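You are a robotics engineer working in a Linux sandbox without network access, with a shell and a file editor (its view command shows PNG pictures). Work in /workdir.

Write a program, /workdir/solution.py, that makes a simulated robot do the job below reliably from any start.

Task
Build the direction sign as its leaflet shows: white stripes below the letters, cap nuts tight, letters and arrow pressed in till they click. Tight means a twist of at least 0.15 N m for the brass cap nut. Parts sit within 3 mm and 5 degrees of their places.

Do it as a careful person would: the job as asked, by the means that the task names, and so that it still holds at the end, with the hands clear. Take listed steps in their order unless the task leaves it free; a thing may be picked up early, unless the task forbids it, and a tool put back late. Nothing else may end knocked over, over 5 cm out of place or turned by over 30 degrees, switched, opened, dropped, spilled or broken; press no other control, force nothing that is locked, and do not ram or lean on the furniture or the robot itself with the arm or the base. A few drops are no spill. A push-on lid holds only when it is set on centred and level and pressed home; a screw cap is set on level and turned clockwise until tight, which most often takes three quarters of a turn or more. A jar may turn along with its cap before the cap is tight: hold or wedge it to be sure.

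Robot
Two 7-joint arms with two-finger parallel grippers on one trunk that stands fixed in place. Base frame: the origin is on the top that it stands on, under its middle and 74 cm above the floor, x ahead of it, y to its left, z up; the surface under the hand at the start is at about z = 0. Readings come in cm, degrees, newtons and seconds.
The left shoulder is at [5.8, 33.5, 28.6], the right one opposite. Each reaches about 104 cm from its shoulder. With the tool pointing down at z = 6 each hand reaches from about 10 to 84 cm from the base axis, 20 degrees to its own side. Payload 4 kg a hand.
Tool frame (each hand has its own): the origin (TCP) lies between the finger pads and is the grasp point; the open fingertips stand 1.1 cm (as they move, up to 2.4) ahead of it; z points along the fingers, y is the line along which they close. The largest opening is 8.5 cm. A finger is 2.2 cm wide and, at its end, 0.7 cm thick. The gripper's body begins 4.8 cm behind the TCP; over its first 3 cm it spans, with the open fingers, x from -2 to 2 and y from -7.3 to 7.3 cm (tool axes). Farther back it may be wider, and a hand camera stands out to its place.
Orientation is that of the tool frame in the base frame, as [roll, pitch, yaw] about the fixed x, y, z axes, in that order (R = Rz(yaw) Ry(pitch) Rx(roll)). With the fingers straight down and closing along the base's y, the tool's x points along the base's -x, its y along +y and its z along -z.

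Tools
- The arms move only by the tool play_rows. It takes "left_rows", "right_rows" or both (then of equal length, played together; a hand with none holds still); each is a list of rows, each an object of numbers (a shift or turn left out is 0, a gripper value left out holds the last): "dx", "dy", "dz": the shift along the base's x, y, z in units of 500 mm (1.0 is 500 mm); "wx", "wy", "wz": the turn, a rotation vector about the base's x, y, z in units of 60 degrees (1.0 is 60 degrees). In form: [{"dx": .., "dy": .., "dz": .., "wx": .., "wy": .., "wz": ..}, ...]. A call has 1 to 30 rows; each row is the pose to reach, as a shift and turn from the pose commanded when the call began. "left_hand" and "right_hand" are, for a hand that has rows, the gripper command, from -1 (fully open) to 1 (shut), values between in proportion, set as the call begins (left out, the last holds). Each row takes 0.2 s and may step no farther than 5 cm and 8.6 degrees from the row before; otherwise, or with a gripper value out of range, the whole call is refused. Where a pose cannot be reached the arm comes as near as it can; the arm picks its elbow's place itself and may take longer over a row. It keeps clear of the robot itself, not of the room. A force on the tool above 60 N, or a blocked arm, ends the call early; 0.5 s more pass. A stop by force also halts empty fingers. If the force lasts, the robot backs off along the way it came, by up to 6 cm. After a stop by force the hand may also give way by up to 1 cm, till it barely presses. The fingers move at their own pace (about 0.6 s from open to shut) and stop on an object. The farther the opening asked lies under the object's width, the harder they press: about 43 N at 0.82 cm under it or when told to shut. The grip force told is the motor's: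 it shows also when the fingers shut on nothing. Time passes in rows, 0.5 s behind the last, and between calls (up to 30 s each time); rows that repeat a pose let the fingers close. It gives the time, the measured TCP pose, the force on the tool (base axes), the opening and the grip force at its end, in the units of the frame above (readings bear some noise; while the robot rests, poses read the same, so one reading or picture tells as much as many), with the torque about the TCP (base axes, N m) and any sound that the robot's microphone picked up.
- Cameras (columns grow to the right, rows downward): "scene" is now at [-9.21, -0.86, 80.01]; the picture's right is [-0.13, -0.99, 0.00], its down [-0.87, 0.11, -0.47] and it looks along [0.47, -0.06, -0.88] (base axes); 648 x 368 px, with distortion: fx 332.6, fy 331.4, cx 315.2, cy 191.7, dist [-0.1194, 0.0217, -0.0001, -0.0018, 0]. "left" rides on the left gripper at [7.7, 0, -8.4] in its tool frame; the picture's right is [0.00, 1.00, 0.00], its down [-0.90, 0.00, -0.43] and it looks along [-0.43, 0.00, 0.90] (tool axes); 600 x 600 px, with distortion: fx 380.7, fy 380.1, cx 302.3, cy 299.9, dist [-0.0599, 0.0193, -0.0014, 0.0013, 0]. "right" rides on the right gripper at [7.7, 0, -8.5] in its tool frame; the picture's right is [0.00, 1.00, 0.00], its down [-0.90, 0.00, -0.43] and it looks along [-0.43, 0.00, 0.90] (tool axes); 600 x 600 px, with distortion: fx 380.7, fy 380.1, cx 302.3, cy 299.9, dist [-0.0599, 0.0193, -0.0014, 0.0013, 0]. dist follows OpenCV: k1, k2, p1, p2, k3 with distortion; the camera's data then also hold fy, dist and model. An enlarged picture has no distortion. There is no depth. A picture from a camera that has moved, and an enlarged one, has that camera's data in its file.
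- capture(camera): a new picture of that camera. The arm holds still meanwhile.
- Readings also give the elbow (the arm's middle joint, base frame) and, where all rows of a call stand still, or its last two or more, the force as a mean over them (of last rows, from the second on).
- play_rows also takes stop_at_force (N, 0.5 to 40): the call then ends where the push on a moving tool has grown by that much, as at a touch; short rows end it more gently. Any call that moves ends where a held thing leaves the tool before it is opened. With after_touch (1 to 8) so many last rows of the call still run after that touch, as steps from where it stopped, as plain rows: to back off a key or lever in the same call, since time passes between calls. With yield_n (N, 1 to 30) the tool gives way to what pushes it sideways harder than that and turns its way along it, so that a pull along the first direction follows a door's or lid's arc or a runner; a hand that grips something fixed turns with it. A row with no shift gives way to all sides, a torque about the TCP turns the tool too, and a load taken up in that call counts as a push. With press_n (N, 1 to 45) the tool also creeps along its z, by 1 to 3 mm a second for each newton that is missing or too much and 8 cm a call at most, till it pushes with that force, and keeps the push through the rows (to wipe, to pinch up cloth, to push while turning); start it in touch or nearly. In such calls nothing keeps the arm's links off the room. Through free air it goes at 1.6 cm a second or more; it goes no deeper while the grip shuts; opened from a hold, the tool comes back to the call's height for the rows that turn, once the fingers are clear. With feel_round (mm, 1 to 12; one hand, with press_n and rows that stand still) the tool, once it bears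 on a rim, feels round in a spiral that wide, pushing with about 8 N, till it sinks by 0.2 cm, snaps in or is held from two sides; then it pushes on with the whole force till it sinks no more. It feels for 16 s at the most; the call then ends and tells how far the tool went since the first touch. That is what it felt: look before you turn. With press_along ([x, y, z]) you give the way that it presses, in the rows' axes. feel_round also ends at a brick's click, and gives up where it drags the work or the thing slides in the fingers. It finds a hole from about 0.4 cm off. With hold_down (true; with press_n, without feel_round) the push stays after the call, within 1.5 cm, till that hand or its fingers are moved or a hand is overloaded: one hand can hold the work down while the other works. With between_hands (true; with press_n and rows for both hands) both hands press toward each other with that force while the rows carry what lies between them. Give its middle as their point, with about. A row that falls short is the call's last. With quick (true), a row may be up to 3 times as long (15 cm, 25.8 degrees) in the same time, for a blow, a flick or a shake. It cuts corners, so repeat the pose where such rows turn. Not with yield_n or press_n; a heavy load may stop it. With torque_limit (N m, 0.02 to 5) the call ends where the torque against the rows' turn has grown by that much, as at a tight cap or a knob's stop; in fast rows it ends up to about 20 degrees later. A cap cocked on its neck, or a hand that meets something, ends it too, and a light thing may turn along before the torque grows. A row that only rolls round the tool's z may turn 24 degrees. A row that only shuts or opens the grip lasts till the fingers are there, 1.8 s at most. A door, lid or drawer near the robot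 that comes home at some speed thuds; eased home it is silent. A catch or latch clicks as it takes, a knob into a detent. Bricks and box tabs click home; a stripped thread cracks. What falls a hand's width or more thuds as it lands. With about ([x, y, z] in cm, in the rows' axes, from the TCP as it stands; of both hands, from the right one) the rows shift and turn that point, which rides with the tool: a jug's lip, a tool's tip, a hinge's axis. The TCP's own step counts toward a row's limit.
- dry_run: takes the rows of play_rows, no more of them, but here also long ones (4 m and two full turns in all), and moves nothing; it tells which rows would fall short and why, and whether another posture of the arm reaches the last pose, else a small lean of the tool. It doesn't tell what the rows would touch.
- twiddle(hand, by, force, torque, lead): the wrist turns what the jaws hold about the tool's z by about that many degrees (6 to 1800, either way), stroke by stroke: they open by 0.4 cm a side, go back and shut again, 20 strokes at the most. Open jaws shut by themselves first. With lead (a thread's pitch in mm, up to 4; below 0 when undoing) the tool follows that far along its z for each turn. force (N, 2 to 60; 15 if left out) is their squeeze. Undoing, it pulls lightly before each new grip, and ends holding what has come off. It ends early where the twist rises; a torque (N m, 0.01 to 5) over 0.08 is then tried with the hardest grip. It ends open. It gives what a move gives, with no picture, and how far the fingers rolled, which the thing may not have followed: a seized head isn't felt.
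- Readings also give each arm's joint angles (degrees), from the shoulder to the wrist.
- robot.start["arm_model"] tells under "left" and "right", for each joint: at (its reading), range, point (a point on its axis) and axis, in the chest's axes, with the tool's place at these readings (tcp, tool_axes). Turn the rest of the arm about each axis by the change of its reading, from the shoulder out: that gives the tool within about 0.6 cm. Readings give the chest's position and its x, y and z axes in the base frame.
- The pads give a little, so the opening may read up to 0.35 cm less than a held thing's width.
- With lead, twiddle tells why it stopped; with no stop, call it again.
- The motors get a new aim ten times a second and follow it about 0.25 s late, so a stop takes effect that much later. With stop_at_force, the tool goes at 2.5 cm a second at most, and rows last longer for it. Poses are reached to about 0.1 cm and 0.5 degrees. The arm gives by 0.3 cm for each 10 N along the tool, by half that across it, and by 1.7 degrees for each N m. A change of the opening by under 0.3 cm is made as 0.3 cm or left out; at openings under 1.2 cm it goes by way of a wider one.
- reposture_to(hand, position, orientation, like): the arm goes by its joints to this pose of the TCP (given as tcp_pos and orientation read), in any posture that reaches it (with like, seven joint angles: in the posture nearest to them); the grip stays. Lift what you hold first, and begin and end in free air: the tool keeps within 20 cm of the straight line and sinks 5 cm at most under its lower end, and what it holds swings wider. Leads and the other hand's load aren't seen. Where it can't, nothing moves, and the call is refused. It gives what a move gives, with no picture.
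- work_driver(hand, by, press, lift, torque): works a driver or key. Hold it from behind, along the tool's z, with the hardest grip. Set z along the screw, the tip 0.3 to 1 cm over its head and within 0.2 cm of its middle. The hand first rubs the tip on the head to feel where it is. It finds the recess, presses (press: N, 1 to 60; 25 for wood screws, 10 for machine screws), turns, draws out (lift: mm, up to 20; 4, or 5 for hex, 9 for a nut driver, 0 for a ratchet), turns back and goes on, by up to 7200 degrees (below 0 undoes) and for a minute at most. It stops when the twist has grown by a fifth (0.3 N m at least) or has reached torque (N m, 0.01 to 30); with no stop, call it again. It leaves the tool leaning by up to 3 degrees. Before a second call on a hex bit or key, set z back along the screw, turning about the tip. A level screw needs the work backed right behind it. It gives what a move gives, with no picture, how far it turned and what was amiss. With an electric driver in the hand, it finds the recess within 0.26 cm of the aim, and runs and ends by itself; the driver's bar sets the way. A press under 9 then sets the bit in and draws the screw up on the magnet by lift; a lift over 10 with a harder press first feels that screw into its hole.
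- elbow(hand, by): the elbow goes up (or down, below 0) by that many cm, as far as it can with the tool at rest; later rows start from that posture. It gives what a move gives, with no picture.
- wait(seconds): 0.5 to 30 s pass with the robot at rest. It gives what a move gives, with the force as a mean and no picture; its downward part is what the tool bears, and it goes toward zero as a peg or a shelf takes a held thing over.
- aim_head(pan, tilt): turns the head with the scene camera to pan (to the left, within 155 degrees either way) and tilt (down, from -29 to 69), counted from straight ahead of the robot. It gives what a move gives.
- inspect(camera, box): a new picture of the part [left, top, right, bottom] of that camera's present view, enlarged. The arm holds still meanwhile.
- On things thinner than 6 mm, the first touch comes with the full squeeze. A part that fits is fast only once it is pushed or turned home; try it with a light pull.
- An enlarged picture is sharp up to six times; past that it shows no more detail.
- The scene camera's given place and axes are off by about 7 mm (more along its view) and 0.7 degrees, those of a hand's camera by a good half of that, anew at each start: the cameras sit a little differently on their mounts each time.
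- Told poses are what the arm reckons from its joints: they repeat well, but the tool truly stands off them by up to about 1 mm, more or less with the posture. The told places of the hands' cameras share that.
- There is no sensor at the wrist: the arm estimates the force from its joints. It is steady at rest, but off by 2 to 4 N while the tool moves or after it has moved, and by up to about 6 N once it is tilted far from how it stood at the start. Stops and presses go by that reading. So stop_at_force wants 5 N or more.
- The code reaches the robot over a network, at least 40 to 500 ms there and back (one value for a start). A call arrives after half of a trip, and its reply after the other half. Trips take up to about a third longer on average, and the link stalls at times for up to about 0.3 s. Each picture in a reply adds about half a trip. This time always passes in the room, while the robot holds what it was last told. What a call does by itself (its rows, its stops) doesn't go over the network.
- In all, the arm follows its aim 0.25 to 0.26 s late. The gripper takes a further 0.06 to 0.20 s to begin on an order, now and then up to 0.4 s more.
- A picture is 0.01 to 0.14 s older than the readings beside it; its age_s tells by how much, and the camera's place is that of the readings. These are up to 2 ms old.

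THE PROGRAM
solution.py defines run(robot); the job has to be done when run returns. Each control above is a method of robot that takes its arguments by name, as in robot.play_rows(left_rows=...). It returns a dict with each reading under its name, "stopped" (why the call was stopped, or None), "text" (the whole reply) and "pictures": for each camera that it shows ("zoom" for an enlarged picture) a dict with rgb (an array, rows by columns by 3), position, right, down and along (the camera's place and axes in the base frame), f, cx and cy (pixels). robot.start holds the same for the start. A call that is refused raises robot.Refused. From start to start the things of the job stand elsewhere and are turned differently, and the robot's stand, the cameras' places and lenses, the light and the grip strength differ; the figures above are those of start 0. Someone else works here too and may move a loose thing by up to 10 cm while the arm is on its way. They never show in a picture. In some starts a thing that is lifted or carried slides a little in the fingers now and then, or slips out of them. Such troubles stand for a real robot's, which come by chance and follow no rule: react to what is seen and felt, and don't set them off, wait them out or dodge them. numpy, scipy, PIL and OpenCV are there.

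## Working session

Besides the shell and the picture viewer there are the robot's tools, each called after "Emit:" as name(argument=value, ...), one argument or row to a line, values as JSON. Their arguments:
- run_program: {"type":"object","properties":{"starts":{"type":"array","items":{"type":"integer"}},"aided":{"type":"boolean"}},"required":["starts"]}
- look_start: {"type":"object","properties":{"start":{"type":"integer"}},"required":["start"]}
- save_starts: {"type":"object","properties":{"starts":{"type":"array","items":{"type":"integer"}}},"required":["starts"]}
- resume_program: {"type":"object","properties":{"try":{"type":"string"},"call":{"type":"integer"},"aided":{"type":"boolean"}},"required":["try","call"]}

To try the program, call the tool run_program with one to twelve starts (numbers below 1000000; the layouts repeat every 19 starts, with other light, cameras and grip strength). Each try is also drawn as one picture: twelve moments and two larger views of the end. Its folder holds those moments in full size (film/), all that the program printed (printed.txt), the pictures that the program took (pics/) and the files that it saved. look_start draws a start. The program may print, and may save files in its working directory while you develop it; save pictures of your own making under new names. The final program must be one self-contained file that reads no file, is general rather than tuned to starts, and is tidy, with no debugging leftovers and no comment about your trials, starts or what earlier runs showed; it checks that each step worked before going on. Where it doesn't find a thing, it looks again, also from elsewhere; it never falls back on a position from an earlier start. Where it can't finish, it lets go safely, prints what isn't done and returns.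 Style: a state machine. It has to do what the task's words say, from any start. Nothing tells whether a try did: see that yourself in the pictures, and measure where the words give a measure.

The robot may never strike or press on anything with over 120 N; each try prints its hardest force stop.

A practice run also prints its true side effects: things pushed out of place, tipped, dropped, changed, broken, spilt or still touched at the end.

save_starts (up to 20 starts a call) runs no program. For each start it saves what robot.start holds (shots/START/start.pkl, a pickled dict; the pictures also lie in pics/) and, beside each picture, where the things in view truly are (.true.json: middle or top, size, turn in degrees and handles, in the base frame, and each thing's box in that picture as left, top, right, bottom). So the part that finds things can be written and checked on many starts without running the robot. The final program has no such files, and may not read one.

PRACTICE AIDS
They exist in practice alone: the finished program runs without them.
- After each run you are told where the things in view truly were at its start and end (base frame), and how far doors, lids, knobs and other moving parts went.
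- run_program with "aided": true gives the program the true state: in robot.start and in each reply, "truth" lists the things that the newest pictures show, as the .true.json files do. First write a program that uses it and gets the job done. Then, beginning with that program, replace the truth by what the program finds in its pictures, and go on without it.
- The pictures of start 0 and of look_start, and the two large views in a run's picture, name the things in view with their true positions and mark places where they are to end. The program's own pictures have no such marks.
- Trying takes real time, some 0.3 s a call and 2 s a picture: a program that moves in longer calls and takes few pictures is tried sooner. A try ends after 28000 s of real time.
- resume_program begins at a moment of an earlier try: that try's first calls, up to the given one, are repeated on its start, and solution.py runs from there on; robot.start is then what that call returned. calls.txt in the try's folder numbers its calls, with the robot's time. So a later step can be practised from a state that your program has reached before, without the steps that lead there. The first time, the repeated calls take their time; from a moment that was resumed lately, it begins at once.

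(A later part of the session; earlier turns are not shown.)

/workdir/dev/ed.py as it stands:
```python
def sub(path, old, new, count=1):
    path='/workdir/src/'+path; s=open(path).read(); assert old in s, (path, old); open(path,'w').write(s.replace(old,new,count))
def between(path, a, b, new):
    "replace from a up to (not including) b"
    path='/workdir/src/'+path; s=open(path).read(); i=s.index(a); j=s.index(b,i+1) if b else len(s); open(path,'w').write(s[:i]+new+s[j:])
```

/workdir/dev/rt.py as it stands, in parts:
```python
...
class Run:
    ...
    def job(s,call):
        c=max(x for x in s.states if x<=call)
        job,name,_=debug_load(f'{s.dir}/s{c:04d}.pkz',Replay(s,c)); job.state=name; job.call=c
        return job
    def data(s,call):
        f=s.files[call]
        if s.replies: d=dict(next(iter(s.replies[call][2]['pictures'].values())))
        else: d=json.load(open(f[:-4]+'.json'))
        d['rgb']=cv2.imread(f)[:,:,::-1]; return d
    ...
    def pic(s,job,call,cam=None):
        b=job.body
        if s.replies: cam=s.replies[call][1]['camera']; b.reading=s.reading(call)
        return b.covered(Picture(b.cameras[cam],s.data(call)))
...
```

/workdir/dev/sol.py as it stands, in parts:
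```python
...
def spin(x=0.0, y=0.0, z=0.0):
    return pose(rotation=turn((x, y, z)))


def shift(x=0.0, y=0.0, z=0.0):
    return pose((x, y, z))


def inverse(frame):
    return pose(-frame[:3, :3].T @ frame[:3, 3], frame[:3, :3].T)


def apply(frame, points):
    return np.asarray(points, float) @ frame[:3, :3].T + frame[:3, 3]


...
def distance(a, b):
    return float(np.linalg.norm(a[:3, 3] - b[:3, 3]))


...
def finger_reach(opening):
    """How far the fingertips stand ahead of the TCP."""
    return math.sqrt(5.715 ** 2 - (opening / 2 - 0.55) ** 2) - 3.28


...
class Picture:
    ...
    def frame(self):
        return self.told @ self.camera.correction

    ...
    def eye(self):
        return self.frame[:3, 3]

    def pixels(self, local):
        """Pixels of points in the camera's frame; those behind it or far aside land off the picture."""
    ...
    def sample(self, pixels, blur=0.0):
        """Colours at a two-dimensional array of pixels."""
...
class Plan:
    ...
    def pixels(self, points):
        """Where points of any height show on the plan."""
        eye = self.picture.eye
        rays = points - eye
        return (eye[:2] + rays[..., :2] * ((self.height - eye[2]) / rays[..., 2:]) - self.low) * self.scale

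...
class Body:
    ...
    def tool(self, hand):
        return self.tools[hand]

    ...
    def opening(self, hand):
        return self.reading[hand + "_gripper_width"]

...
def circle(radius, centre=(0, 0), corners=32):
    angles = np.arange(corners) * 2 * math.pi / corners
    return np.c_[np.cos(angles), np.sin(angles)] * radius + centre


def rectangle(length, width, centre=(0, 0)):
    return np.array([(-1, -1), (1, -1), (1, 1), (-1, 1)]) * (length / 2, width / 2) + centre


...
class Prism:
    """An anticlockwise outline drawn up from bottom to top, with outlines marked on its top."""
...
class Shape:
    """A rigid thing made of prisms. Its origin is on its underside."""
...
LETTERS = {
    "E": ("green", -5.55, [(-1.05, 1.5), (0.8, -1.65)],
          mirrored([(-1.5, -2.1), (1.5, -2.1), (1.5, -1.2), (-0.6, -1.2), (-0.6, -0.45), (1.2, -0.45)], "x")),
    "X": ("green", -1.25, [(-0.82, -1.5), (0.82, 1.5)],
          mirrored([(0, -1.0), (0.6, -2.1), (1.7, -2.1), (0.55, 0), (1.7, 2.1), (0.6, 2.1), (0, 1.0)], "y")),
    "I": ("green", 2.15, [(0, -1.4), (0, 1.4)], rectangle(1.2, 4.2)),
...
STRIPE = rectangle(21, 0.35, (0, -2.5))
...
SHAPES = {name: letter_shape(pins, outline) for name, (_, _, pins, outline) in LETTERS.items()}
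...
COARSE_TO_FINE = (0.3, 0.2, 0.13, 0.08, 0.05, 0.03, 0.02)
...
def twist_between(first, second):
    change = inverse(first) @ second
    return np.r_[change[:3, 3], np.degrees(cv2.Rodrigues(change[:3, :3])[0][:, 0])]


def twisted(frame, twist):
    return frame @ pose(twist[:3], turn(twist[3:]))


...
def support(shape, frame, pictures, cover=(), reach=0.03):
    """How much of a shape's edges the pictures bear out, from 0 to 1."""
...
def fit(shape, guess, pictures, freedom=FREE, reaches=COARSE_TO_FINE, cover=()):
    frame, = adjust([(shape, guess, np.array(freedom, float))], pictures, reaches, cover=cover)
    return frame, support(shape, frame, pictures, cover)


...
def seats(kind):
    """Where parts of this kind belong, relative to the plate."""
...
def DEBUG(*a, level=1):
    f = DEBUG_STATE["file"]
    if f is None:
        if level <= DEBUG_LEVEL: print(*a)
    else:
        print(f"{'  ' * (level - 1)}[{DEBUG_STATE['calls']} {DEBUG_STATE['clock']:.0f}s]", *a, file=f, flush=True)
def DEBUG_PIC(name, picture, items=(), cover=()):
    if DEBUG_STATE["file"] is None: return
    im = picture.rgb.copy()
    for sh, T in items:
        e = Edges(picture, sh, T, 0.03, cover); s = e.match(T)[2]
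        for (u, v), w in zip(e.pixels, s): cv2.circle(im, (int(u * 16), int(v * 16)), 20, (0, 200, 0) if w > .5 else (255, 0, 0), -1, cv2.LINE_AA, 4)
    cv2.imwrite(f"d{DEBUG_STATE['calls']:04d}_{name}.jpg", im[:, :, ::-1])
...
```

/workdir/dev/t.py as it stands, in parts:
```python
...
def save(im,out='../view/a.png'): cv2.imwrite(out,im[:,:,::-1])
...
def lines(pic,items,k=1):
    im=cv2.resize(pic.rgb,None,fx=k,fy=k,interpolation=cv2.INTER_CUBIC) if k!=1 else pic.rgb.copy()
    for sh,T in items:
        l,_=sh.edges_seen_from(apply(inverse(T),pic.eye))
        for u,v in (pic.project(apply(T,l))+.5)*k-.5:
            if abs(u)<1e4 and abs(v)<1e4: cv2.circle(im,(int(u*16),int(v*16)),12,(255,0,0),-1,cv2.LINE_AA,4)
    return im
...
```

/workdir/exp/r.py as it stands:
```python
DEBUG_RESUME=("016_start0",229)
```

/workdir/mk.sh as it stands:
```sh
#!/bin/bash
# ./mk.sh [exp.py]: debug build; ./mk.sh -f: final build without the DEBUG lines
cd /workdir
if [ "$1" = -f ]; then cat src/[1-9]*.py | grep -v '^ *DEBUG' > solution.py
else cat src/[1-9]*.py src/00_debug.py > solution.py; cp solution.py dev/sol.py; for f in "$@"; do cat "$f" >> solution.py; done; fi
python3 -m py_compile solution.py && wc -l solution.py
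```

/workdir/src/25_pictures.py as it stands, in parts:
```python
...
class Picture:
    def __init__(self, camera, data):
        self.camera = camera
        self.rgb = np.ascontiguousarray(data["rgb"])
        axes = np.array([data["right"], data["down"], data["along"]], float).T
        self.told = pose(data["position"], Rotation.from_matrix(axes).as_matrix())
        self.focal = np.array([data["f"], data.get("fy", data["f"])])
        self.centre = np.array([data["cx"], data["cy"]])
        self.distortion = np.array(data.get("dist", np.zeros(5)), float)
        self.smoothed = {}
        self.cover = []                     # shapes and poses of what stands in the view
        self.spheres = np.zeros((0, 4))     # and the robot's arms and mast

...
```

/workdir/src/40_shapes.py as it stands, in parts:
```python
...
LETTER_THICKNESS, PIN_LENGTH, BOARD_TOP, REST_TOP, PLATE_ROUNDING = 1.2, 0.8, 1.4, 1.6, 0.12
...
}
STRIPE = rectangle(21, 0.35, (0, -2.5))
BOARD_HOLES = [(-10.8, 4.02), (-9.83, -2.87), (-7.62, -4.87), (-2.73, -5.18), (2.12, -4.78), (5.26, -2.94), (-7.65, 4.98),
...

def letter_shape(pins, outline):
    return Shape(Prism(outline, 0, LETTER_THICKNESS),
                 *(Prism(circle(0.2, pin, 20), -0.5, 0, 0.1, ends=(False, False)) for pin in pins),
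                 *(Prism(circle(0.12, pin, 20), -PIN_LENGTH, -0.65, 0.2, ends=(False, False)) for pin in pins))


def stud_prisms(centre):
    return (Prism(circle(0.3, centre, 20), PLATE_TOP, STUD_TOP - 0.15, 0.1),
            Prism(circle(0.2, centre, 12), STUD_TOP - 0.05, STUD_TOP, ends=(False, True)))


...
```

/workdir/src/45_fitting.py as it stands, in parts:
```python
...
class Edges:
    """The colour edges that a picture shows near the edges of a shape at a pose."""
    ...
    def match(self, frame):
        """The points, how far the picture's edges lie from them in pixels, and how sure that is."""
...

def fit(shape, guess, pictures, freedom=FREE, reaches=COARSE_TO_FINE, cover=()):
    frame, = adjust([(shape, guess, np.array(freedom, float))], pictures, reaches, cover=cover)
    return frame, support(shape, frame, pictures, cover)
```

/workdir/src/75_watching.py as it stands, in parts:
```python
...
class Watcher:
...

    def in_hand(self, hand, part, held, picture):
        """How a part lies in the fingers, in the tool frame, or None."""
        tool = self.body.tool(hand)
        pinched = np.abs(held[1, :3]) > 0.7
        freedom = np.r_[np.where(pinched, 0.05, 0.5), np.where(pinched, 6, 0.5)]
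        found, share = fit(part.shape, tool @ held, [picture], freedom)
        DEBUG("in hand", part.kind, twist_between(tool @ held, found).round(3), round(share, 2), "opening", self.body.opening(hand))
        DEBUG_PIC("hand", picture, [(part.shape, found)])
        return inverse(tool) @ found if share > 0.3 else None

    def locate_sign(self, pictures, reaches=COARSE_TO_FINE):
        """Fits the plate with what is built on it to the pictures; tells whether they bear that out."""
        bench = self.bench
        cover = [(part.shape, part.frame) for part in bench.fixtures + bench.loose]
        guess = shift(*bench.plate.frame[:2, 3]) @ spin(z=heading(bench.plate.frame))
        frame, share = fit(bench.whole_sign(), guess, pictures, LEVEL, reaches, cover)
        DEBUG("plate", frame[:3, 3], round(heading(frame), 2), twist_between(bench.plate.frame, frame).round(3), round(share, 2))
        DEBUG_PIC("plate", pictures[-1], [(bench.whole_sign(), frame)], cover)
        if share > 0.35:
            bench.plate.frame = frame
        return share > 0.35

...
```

View /workdir/view/a.png

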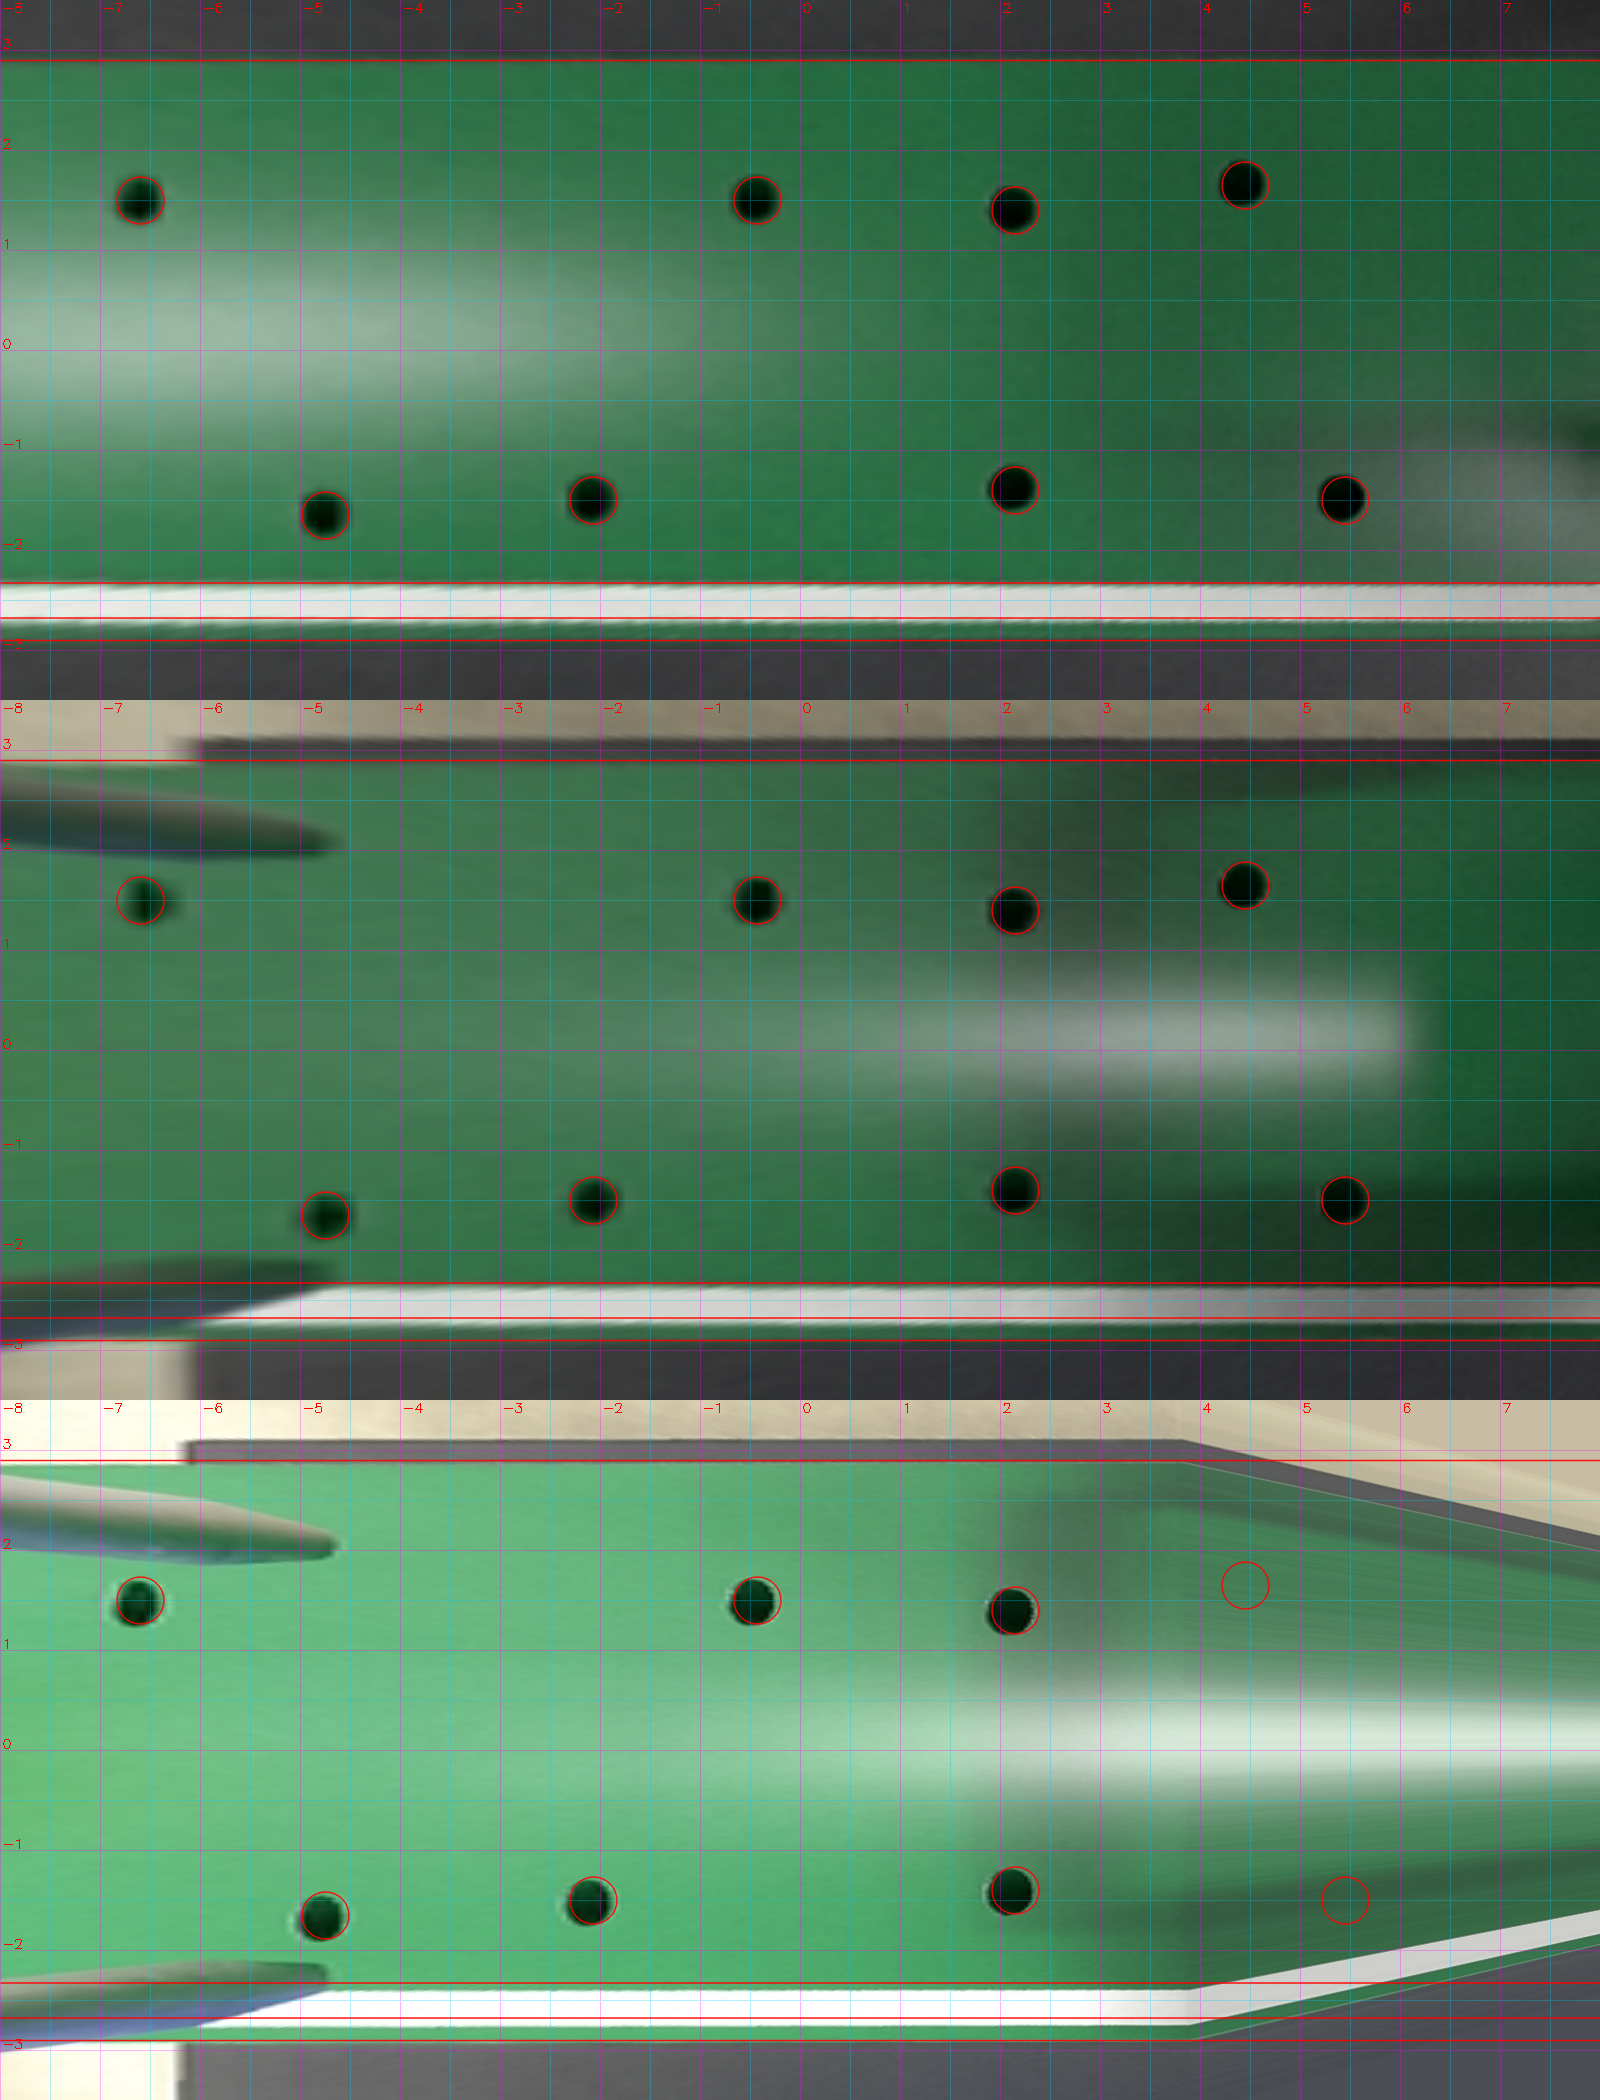

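```bash
cd /workdir/dev && cat > q2.py <<'E'
from rt import *
R=Run('017_start0')
marks=[circle(0.235,(pl+x,y),12) for s,pl,pins,_ in LETTERS.values() if s=='green' for x,y in pins]
S=Shape(Prism(rectangle(28,5.8),0,.6,.4,marks))
St=Shape(Prism(STRIPE,.55,.6,.3,ends=(False,True)))
for c,j in ((557,560),(560,560),(559,560),(566,569),(568,569),(569,569),(579,582),(581,582),(582,582)):
    jb=R.job(j); p=R.pic(jb,c); p.cover.append((jb.part.shape,jb.body.tool('right')@jb.held))
    F=jb.bench.plate.frame@seats('green')[0]
    G,s=fit(S,F,[p],(.1,.1,.005,.02,.02,.2),COARSE_TO_FINE[3:])
    H,s2=fit(St,G,[p],(.001,.2,.001,.01,.01,.01),COARSE_TO_FINE[3:])
    print(c,twist_between(F,G),round(s,2),'stripe',twist_between(G,H)[1].round(3),round(s2,2),'eye',apply(inverse(G),p.eye).round(1), R.data(c).get('age_s'))
E
python3 q2.py
```

```text
557 [-0.041  0.013 -0.001 -0.     0.001  0.086] 0.9 stripe -0.049 0.98 eye [15.   0.1 11.8] 0.023
560 [-0.026 -0.011 -0.003 -0.    -0.003  0.107] 0.83 stripe -0.053 0.96 eye [14.9  0.1  6.2] 0.03
559 [-0.055 -0.02  -0.001 -0.    -0.002  0.104] 0.99 stripe -0.058 0.99 eye [14.9  0.1  6.1] 0.041
566 [-0.025  0.007  0.    -0.    -0.     0.001] 0.94 stripe -0.051 0.98 eye [13.9  0.1 11.2] 0.027
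568 [-0.054 -0.013  0.003 -0.     0.001  0.055] 0.98 stripe -0.063 0.99 eye [14.4  0.1  6. ] 0.042
569 [-0.003 -0.001 -0.003 -0.    -0.     0.05 ] 0.86 stripe -0.053 0.96 eye [14.3  0.2  6. ] 0.045
579 [-0.019 -0.002 -0.001 -0.     0.001  0.032] 0.91 stripe -0.046 0.98 eye [13.9  0.1 11.4] 0.031
581 [-0.039 -0.015  0.001 -0.     0.003  0.045] 0.99 stripe -0.06 0.99 eye [13.9 -0.   5.3] 0.039
582 [ 0.003  0.012  0.002  0.001 -0.002 -0.044] 0.86 stripe -0.061 0.97 eye [13.8 -0.   5.3] 0.052
```

```bash
cd /workdir/dev && cat > q2.py <<'E'
from rt import *
marks=[circle(0.235,(pl+x,y),12) for s,pl,pins,_ in LETTERS.values() if s=='green' for x,y in pins]
S=Shape(Prism(rectangle(28,5.8),0,.6,.4,marks))
R=Run('017_start0')
for d in (0,-.5):
  for c,j in ((560,560),(569,569),(582,582)):
    jb=R.job(j); o=[]
    for k in (c,c-1):
        p=R.pic(jb,k); p.cover.append((jb.part.shape,jb.body.tool('right')@jb.held)); p.centre=p.centre+d
        F=jb.bench.plate.frame@seats('green')[0]
        G,s=fit(S,F,[p],(.1,.1,.005,.02,.02,.2),COARSE_TO_FINE[3:]); o.append(G@shift(x=2))
    print(d,c,twist_between(*o), p.focal, p.centre)
E
python3 q2.py; cat ../runs/017_start0/pics/$(ls ../runs/017_start0/pics | grep json | tail -1)| head -30
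```

```text
0 560 [-0.028 -0.009  0.003 -0.     0.002 -0.003] [987.8 987.8] [293.3 130.2]
0 569 [-0.051 -0.012  0.006  0.     0.002  0.005] [945.1 945.1] [295.  134.7]
0 582 [-0.042 -0.024 -0.001 -0.001  0.005  0.089] [894.8 894.8] [300.2 141.8]
-0.5 560 [-0.01  -0.001  0.    -0.     0.003 -0.048] [987.8 987.8] [292.8 129.7]
-0.5 569 [-0.038 -0.003  0.003  0.     0.003 -0.038] [945.1 945.1] [294.5 134.2]
-0.5 582 [-0.033 -0.02  -0.004 -0.002  0.008  0.037] [894.8 894.8] [299.7 141.3]
{"position": [37.23, -23.75, 8.51], "right": [-0.9997, 0.0236, 0.0015], "down": [0.0084, 0.2914, 0.9566], "along": [0.0222, 0.9563, -0.2915], "f": 380.7, "cx": 302.3, "cy": 299.9, "fy": 380.1, "dist": [-0.0599, 0.0193, -0.0014, 0.0013, 0], "model": "radial", "age_s": 0.052}
```

```bash
cd /workdir/dev && cat > q3.py <<'E'
from rt import *
for name in ('017_start0',):
  R=Run(name); jb=R.job(524)
  for c in sorted(R.files):
    if c+1 in R.files and R.replies[c][0]=='inspect' and R.replies[c+1][0]=='capture':
        z=Picture(jb.body.cameras['right'],R.data(c)); f=Picture(jb.body.cameras['right'],R.data(c+1))
        v,u=np.mgrid[40:560:1,40:560:1]
        rays=np.stack([(u-z.centre[0])/z.focal[0],(v-z.centre[1])/z.focal[1],np.ones(u.shape)],-1)
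        k=z.focal[0]/f.focal[0]
        a=cv2.GaussianBlur(z.rgb[:,:,1].astype(np.float32),(0,0),k*.8)[40:560,40:560]
        b=f.sample(f.pixels(rays@z.told[:3,:3].T@f.told[:3,:3]),0.5)[...,1]
        a=np.log(a+10);b=np.log(b+10)
        W=np.eye(2,3,dtype=np.float32)
        try:
            cc,W=cv2.findTransformECC(a,b,W,cv2.MOTION_TRANSLATION)
            print(c,R.replies[c][1]['camera'],round(k,2),(W[:,2]/k).round(3),round(cc,3),'expect',round(-(.5-.5/k),3),(z.told-f.told)[:3,3])
        except Exception as e: print(c,'x')
E
python3 q3.py
```

```text
305 right 3.35 [-0.181 -0.08 ] 0.981 expect -0.351 [ 0.   -0.01 -0.01]
308 right 3.45 [-0.395 -0.385] 0.968 expect -0.355 [-0.02  0.   -0.01]
381 left 3.48 [-0.314 -0.391] 0.971 expect -0.356 [ 0.   -0.01  0.01]
384 left 3.45 [-0.414 -0.132] 0.95 expect -0.355 [ 0.06  0.11 -0.07]
464 right 3.35 [-0.272 -0.263] 0.99 expect -0.351 [0. 0. 0.]
467 right 3.36 [-0.33  -0.134] 0.977 expect -0.351 [0. 0. 0.]
556 right 2.58 [-0.262 -0.236] 0.993 expect -0.306 [-0.01  0.    0.  ]
559 right 2.59 [-0.255 -0.313] 0.99 expect -0.307 [-0.01  0.   -0.01]
565 right 2.37 [-0.251 -0.225] 0.994 expect -0.289 [0.01 0.   0.02]
568 right 2.48 [ 0.173 -0.621] 0.975 expect -0.299 [-0.12  0.02 -0.08]
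578 right 2.38 [-0.237 -0.192] 0.976 expect -0.29 [0.   0.   0.01]
581 right 2.35 [-0.287 -0.229] 0.992 expect -0.287 [-0.01  0.    0.  ]
```

```bash
cd /workdir/dev && python3 - <<'E'
from ed import *
sub('25_pictures.py','self.centre = np.array([data["cx"], data["cy"]])','self.centre = np.array([data["cx"], data["cy"]]) - 0.5       # counted from the first pixel\'s middle')
sub('40_shapes.py','(0, -2.5))','(0, -2.55))')
between('75_watching.py','    def in_hand(','    def locate_sign(','''    def in_hand(self, hand, part, held, picture):
        """How a part lies in the fingers, in the tool frame, or None. It may have slid or swung between them."""
        tool = self.body.tool(hand)
        pinched = np.abs(held[1, :3]) > 0.7
        freedom = np.r_[np.where(pinched, 0.05, 0.5), np.where(pinched, 6, 0.5)]
        found, share = fit(part.shape, tool @ held, [picture], freedom, COARSE_TO_FINE[2:])
        if share < 0.6 or distance(found, tool @ held) > 0.1 or distance(found, fit(part.shape, found, [picture], freedom)[0]) > 0.03:
            pivot = shift(z=finger_reach(self.body.opening(hand)) - 0.5)
            for x, z, angle in itertools.product((0, -0.45, 0.45), (0, 0.35, 0.7, -0.35), (0, -12, 12)):
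                guess = tool @ shift(x, 0, z) @ pivot @ spin(y=angle) @ inverse(pivot) @ held
                other, better = fit(part.shape, guess, [picture], freedom, COARSE_TO_FINE[1:])
                if better > share + 0.02:
                    found, share = other, better
        DEBUG("in hand", part.kind, twist_between(tool @ held, found).round(3), round(share, 2), "opening", self.body.opening(hand))
        DEBUG_PIC("hand", picture, [(part.shape, found)])
        return inverse(tool) @ found if share > 0.3 else None

''')
E
cd .. && ./mk.sh && cd dev && cat > q4.py <<'E'
from rt import *
R=Run('017_start0'); jb=R.job(552); held0=jb.held
rng=np.random.default_rng(0)
sol.DEBUG_LEVEL=0
for c in (556,559,565,568,578,581):
    p=R.pic(jb,c); jb.body.tools['right']=p.told@inverse(p.camera.mount); p=R.pic(jb,c)
    for k in range(4):
        h=held0 if k==0 else shift(rng.normal()*.3,0,rng.normal()*.3)@shift(z=1)@spin(y=rng.normal()*8)@shift(z=-1)@held0
        t=time.time(); f=jb.watcher.in_hand('right',jb.part,h,p)
        print(c,twist_between(held0,h).round(2)[[0,2,4]],'->',twist_between(held0,f),round(support(jb.part.shape,jb.body.tool('right')@f,[p]),2),round(time.time()-t,2))
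E
python3 q4.py
```

```text
2181 solution.py
556 [0. 0. 0.] -> [ 0.006  0.074 -0.138  0.167 -0.498  0.017] 0.94 0.91
556 [-0.2  -0.11  5.12] -> [ 0.022  0.084 -0.255  0.151  9.81   0.024] 0.94 0.87
556 [-0.22  0.03  2.89] -> [-0.053  0.081 -0.134  0.175  0.003  0.035] 0.94 0.84
556 [ 0.07 -0.34 -5.63] -> [ 0.049  0.066 -0.148  0.188 -0.343  0.02 ] 0.92 0.78
559 [0. 0. 0.] -> [-0.052  0.084 -0.31   0.206 16.834  0.039] 0.94 0.81
559 [0.13 0.39 0.33] -> [-0.041  0.084 -0.309  0.201 16.468  0.037] 0.94 0.8
559 [ 0.7   0.8  -9.97] -> [ 0.059  0.078 -0.172  0.155  1.404 -0.061] 0.93 0.78
559 [ 0.11  0.33 -2.53] -> [-0.03   0.083 -0.306  0.201 15.966  0.03 ] 0.94 0.75
565 [0. 0. 0.] -> [-0.039  0.083 -0.135  0.078 -0.23   0.04 ] 0.94 0.9
565 [ 0.16 -0.28 -1.03] -> [-0.05   0.084 -0.134  0.059 -0.172  0.054] 0.95 0.9
565 [-0.51 -0.21  2.81] -> [-0.071  0.083 -0.129  0.05  -0.339  0.057] 0.94 0.77
565 [-0.02 -0.06 -5.95] -> [-0.054  0.084 -0.133  0.065 -0.229  0.07 ] 0.94 0.86
568 [0. 0. 0.] -> [ -0.569   0.036   0.116   0.148 -12.741  -0.047] 0.92 0.85
568 [0.05 0.25 1.76] -> [-0.052  0.085 -0.306  0.203 16.718 -0.001] 0.93 0.86
568 [ 0.2   0.29 -1.27] -> [-0.056  0.086 -0.301  0.157 16.061  0.015] 0.94 0.88
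568 [-0.15 -0.22  2.84] -> [ 0.003  0.085 -0.18   0.079  3.054 -0.023] 0.94 0.88
578 [0. 0. 0.] -> [-0.061  0.085 -0.129  0.048 -0.244  0.011] 0.94 0.89
578 [-0.07  0.03  6.27] -> [-0.024  0.084 -0.27   0.007 12.345  0.03 ] 0.93 0.87
578 [-0.94 -0.3  12.11] -> [-0.018  0.089 -0.182 -0.058  3.659 -0.016] 0.96 0.89
578 [-0.18 -0.5   2.12] -> [-0.009  0.088 -0.216 -0.045  6.675  0.013] 0.96 0.9
581 [0. 0. 0.] -> [ 0.014  0.07  -0.139  0.116 -0.313 -0.022] 0.93 0.9
581 [-0.09 -0.55 15.68] -> [-0.079  0.082 -0.309  0.104 17.988 -0.002] 0.92 0.87
581 [-0.18 -0.73  2.86] -> [ 0.022  0.068 -0.14   0.115 -0.381 -0.021] 0.94 0.88
581 [0.11 0.14 5.25] -> [ 0.09   0.068 -0.28   0.11  11.546 -0.044] 0.92 0.8
```

```bash
cd /workdir/dev && cat > q5.py <<'E'
from rt import *
R=Run('017_start0'); jb=R.job(552); held0=jb.held
sol.DEBUG_LEVEL=0
c=559
p=R.pic(jb,c); jb.body.tools['right']=p.told@inverse(p.camera.mount); p=R.pic(jb,c); tool=jb.body.tool('right')
ims=[]
for tw in ([-0.05,0.083,-0.135,0.078,-0.23,0.04],[-0.052,0.084,-0.31,0.206,16.834,0.039],[ -0.569,0.036,0.116,0.148,-12.741,-0.047]):
    F=twisted(tool@held0,np.array(tw))
    im=lines(p,[(SHAPES['I'],F)],3); ims.append(im[500:1150,300:1600])
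save(np.vstack(ims))
E
python3 q5.py
```

```text
(no output)
```

View /workdir/view/a.png

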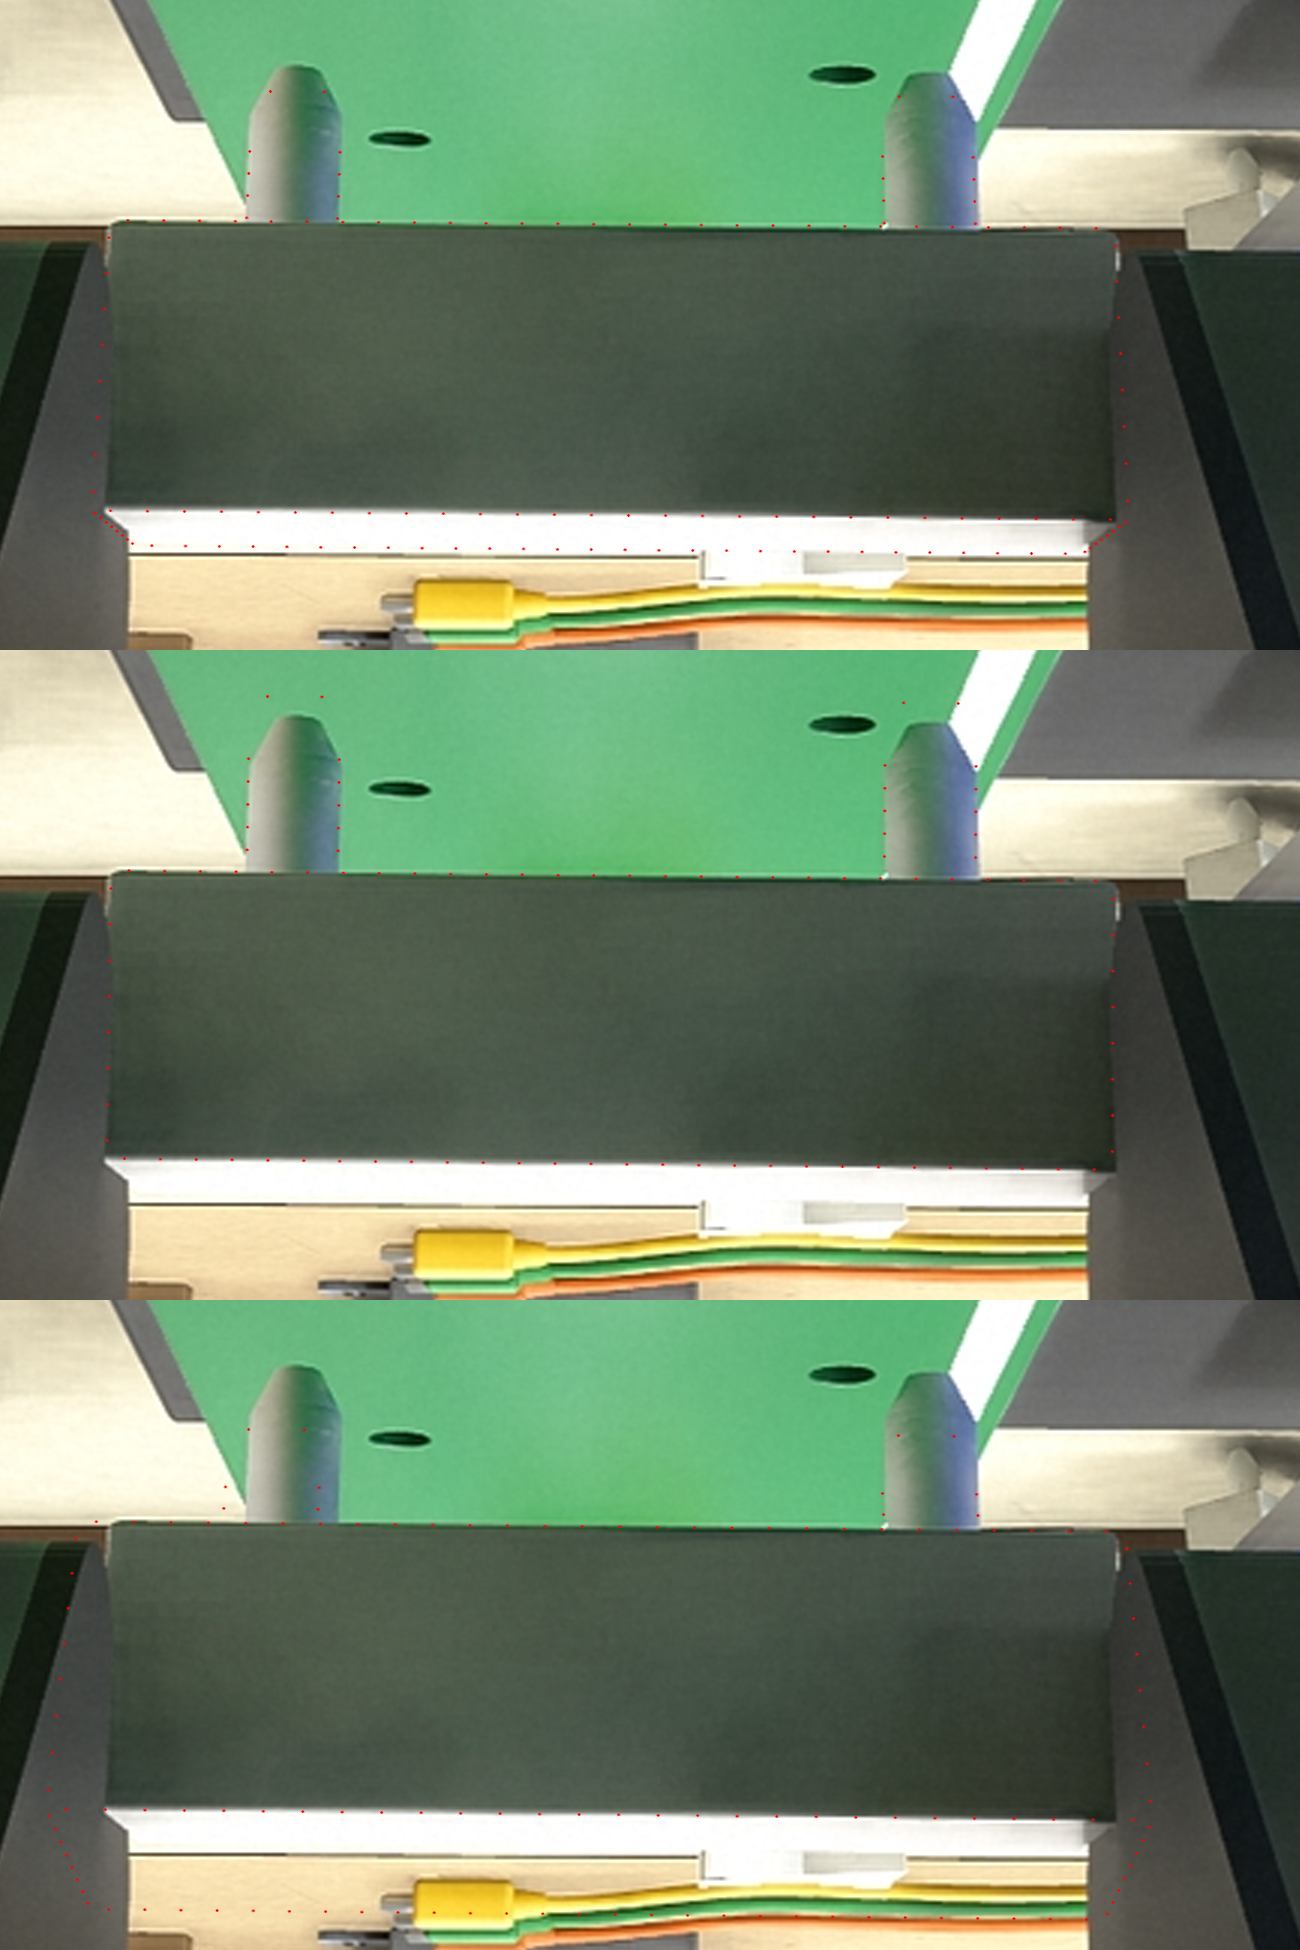

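```bash
cd /workdir/dev && python3 - <<'E'
from ed import *
between('40_shapes.py','def letter_shape(','def stud_prisms','''def pin_prisms(centre):
    return (Prism(circle(0.2, centre, 20), -0.56, 0, 0.08, ends=(False, False)),
            Prism(circle(0.15, centre, 20), -0.7, -0.64, 0.03, ends=(False, False)),
            Prism(circle(0.09, centre, 14), -PIN_LENGTH, -0.77, ends=(True, False)))


def letter_shape(pins, outline):
    return Shape(Prism(outline, 0, LETTER_THICKNESS), *(prism for pin in pins for prism in pin_prisms(pin)))


''')
sub('45_fitting.py','def fit(shape','''def merit(shape, frame, pictures, cover=()):
    """The edge points that the pictures bear out, less the ones that they do not; for comparing poses."""
    return sum(np.sum(2 * Edges(picture, shape, frame, 0.025, cover).match(frame)[2] - 1.2) for picture in pictures)


def fit(shape''')
between('75_watching.py','    def in_hand(','    def locate_sign(','''    def in_hand(self, hand, part, held, picture):
        """How a part lies in the fingers, in the tool frame, or None. It may have slid or swung between them."""
        tool, shape = self.body.tool(hand), part.shape
        pinched = np.abs(held[1, :3]) > 0.7
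        freedom = np.r_[np.where(pinched, 0.05, 0.5), np.where(pinched, 6, 0.5)]
        found, share = fit(shape, tool @ held, [picture], freedom, COARSE_TO_FINE[2:])
        if share < 0.8 or distance(found, tool @ held) > 0.05:
            best = merit(shape, found, [picture])
            best += 0.08 * abs(best)
            pivot = shift(z=finger_reach(self.body.opening(hand)) - 0.5)
            for x, z, angle in itertools.product((0, -0.45, 0.45), (0, 0.35, 0.7, -0.35), (0, -12, 12)):
                guess = tool @ shift(x, 0, z) @ pivot @ spin(y=angle) @ inverse(pivot) @ held
                other = fit(shape, guess, [picture], freedom, COARSE_TO_FINE[1:])
                worth = merit(shape, other[0], [picture])
                if worth > best:
                    (found, share), best = other, worth
        DEBUG("in hand", part.kind, twist_between(tool @ held, found).round(3), round(share, 2), "opening", self.body.opening(hand))
        DEBUG_PIC("hand", picture, [(shape, found)])
        return inverse(tool) @ found if share > 0.3 else None

''')
E
cd .. && ./mk.sh && cd dev && sed -i "s/round(time.time()-t,2))/round(merit(jb.part.shape,jb.body.tool('right')@f,[p]),1),round(time.time()-t,2))/" q4.py && python3 q4.py
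```

```text
2193 solution.py
556 [0. 0. 0.] -> [-0.089  0.086 -0.13   0.153  0.146  0.022] 0.94 85.8 0.99
556 [-0.2  -0.11  5.12] -> [-0.094  0.087 -0.13   0.157  0.102  0.038] 0.94 86.7 0.96
556 [-0.22  0.03  2.89] -> [-0.086  0.085 -0.131  0.16   0.079  0.031] 0.93 85.2 0.99
556 [ 0.07 -0.34 -5.63] -> [-0.085  0.086 -0.131  0.156  0.088  0.027] 0.94 85.7 0.92
559 [0. 0. 0.] -> [-0.149  0.079 -0.104  0.069 -1.445 -0.025] 0.9 72.0 1.0
559 [0.13 0.39 0.33] -> [-0.1    0.087 -0.118  0.094 -0.986 -0.047] 0.91 76.5 0.97
559 [ 0.7   0.8  -9.97] -> [-0.045  0.087 -0.147  0.149  0.709  0.003] 0.93 67.9 0.93
559 [ 0.11  0.33 -2.53] -> [-0.07   0.08  -0.113  0.091 -1.821 -0.024] 0.89 68.4 0.91
565 [0. 0. 0.] -> [-0.106  0.087 -0.128  0.067 -0.024  0.04 ] 0.94 90.2 0.97
565 [ 0.16 -0.28 -1.03] -> [-0.089  0.089 -0.135  0.02   0.405  0.025] 0.95 90.4 0.95
565 [-0.51 -0.21  2.81] -> [-0.091  0.089 -0.136  0.021  0.497  0.03 ] 0.95 91.1 0.98
565 [-0.02 -0.06 -5.95] -> [-0.108  0.087 -0.127  0.079 -0.083  0.048] 0.95 90.6 1.07
568 [0. 0. 0.] -> [-0.118  0.085 -0.12  -0.057 -0.513 -0.015] 0.91 74.8 1.16
568 [0.05 0.25 1.76] -> [-0.07   0.085 -0.14   0.121  0.597  0.002] 0.91 70.6 1.16
568 [ 0.2   0.29 -1.27] -> [-0.106  0.084 -0.121 -0.052 -0.59  -0.016] 0.91 74.9 1.13
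568 [-0.15 -0.22  2.84] -> [-0.12   0.086 -0.12  -0.036 -0.484 -0.006] 0.91 75.8 1.15
578 [0. 0. 0.] -> [-0.077  0.089 -0.134  0.002  0.412 -0.019] 0.95 90.7 1.17
578 [-0.07  0.03  6.27] -> [-0.077  0.088 -0.133  0.008  0.303 -0.021] 0.95 91.8 1.12
578 [-0.94 -0.3  12.11] -> [-0.103  0.088 -0.124  0.067 -0.083  0.018] 0.95 91.4 1.08
578 [-0.18 -0.5   2.12] -> [-0.092  0.088 -0.126  0.068 -0.146  0.018] 0.95 91.3 0.96
581 [0. 0. 0.] -> [-0.046  0.077 -0.132  0.126 -0.092 -0.016] 0.92 81.8 1.04
581 [-0.09 -0.55 15.68] -> [-0.085  0.08  -0.127  0.12  -0.009 -0.009] 0.92 83.2 0.96
581 [-0.18 -0.73  2.86] -> [-0.08   0.08  -0.127  0.123 -0.031 -0.007] 0.92 83.5 0.9
581 [0.11 0.14 5.25] -> [-0.085  0.081 -0.127  0.119 -0.019  0.002] 0.93 85.2 0.96
```

```bash
cd /workdir && echo 'DEBUG_RESUME=("017_start0",552)' > exp/r.py && ./mk.sh exp/r.py
```

```text
2194 solution.py
```

Emit:
resume_program(
  try="017_start0",
  call=552,
  aided=true,
)

```text
start 0: the program ran to its end; ended at 1161 s after 17 calls; force stops 0; side effects: none; picture: runs/018_start0/film.png
truly, at the start (base frame, cm): dark sign backplate middle [33.3, -9.1, 2.2], turned -91.0 degrees; green sign slat middle [37.2, -38.0, 1.9], turned 0.0 degrees; blue sign slat middle [37.2, -47.0, 1.9], turned 0.0 degrees; standoff barrel middle [21.5, -16.5, 0.9], turned -173.0 degrees; standoff barrel middle [13.1, 1.3, 0.9], turned -54.0 degrees; standoff barrel middle [47.4, -1.1, 0.9], turned 20.0 degrees; standoff barrel middle [47.1, -7.0, 0.9], turned 109.0 degrees; brass cap nut middle [48.1, -14.1, 0.7], turned -158.0 degrees; brass cap nut middle [40.3, -32.3, 0.7], turned 98.0 degrees; brass cap nut middle [30.2, -57.0, 0.7], turned -40.0 degrees; brass cap nut middle [20.5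, -27.5, 0.7], turned -156.0 degrees; white letter e middle [61.9, 26.9, 1.0], turned -113.0 degrees; white letter x middle [34.1, 41.6, 1.0], turned -93.0 degrees; white letter i middle [48.7, 37.0, 0.6], turned 139.0 degrees; white letter t middle [47.3, 7.8, 0.8], turned 86.0 degrees; white letter w middle [27.6, 11.8, 0.9], turned -150.0 degrees
truly, at the end (base frame, cm): dark sign backplate middle [33.2, -9.3, 2.2], turned -91.0 degrees; green sign slat middle [37.7, -9.3, 3.3], turned -91.0 degrees; blue sign slat middle [28.7, -9.2, 3.3], turned -91.0 degrees; brass cap nut middle [37.4, -21.6, 4.3], turned -172.0 degrees; brass cap nut middle [37.9, 2.8, 4.3], turned 109.0 degrees; brass cap nut middle [28.9, 3.0, 4.3], turned -62.0 degrees; brass cap nut middle [28.4, -21.4, 4.3], turned -178.0 degrees; white letter e middle [61.9, 26.9, 1.0], turned -113.0 degrees; white letter x middle [34.1, 41.6, 1.0], turned -93.0 degrees; white letter i middle [37.6, -11.4, 3.8], turned -92.0 degrees; white letter t middle [47.3, 7.8, 0.8], turned 86.0 degrees; white letter w middle [27.6, 11.8, 0.9], turned -150.0 degrees; white letter c middle [7.3, 10.7, 0.9], turned 121.0 degrees; white pinned arrow middle [17.4, -7.3, 1.0], turned -87.0 degrees; direction sign leaflet middle [62.2, -5.2, 13.3], turned -93.0 degrees
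CRASH ove(hand, shift(z=HOVER) @ tool, opening=5)
    ~~~~~~~~~^^^^^^^^^^^^^^^^^^^^^^^^^^^^^^^^^^^^^^^^
  File "solution.py", line 528, in move
    raise Trouble(f"the {hand} hand fell short of its pose: {stopped or 'out of reach'}")
<run_path>.Trouble: the right hand fell short of its pose: out of reach

end at call 569 clock 1161.3 cpu 5
```

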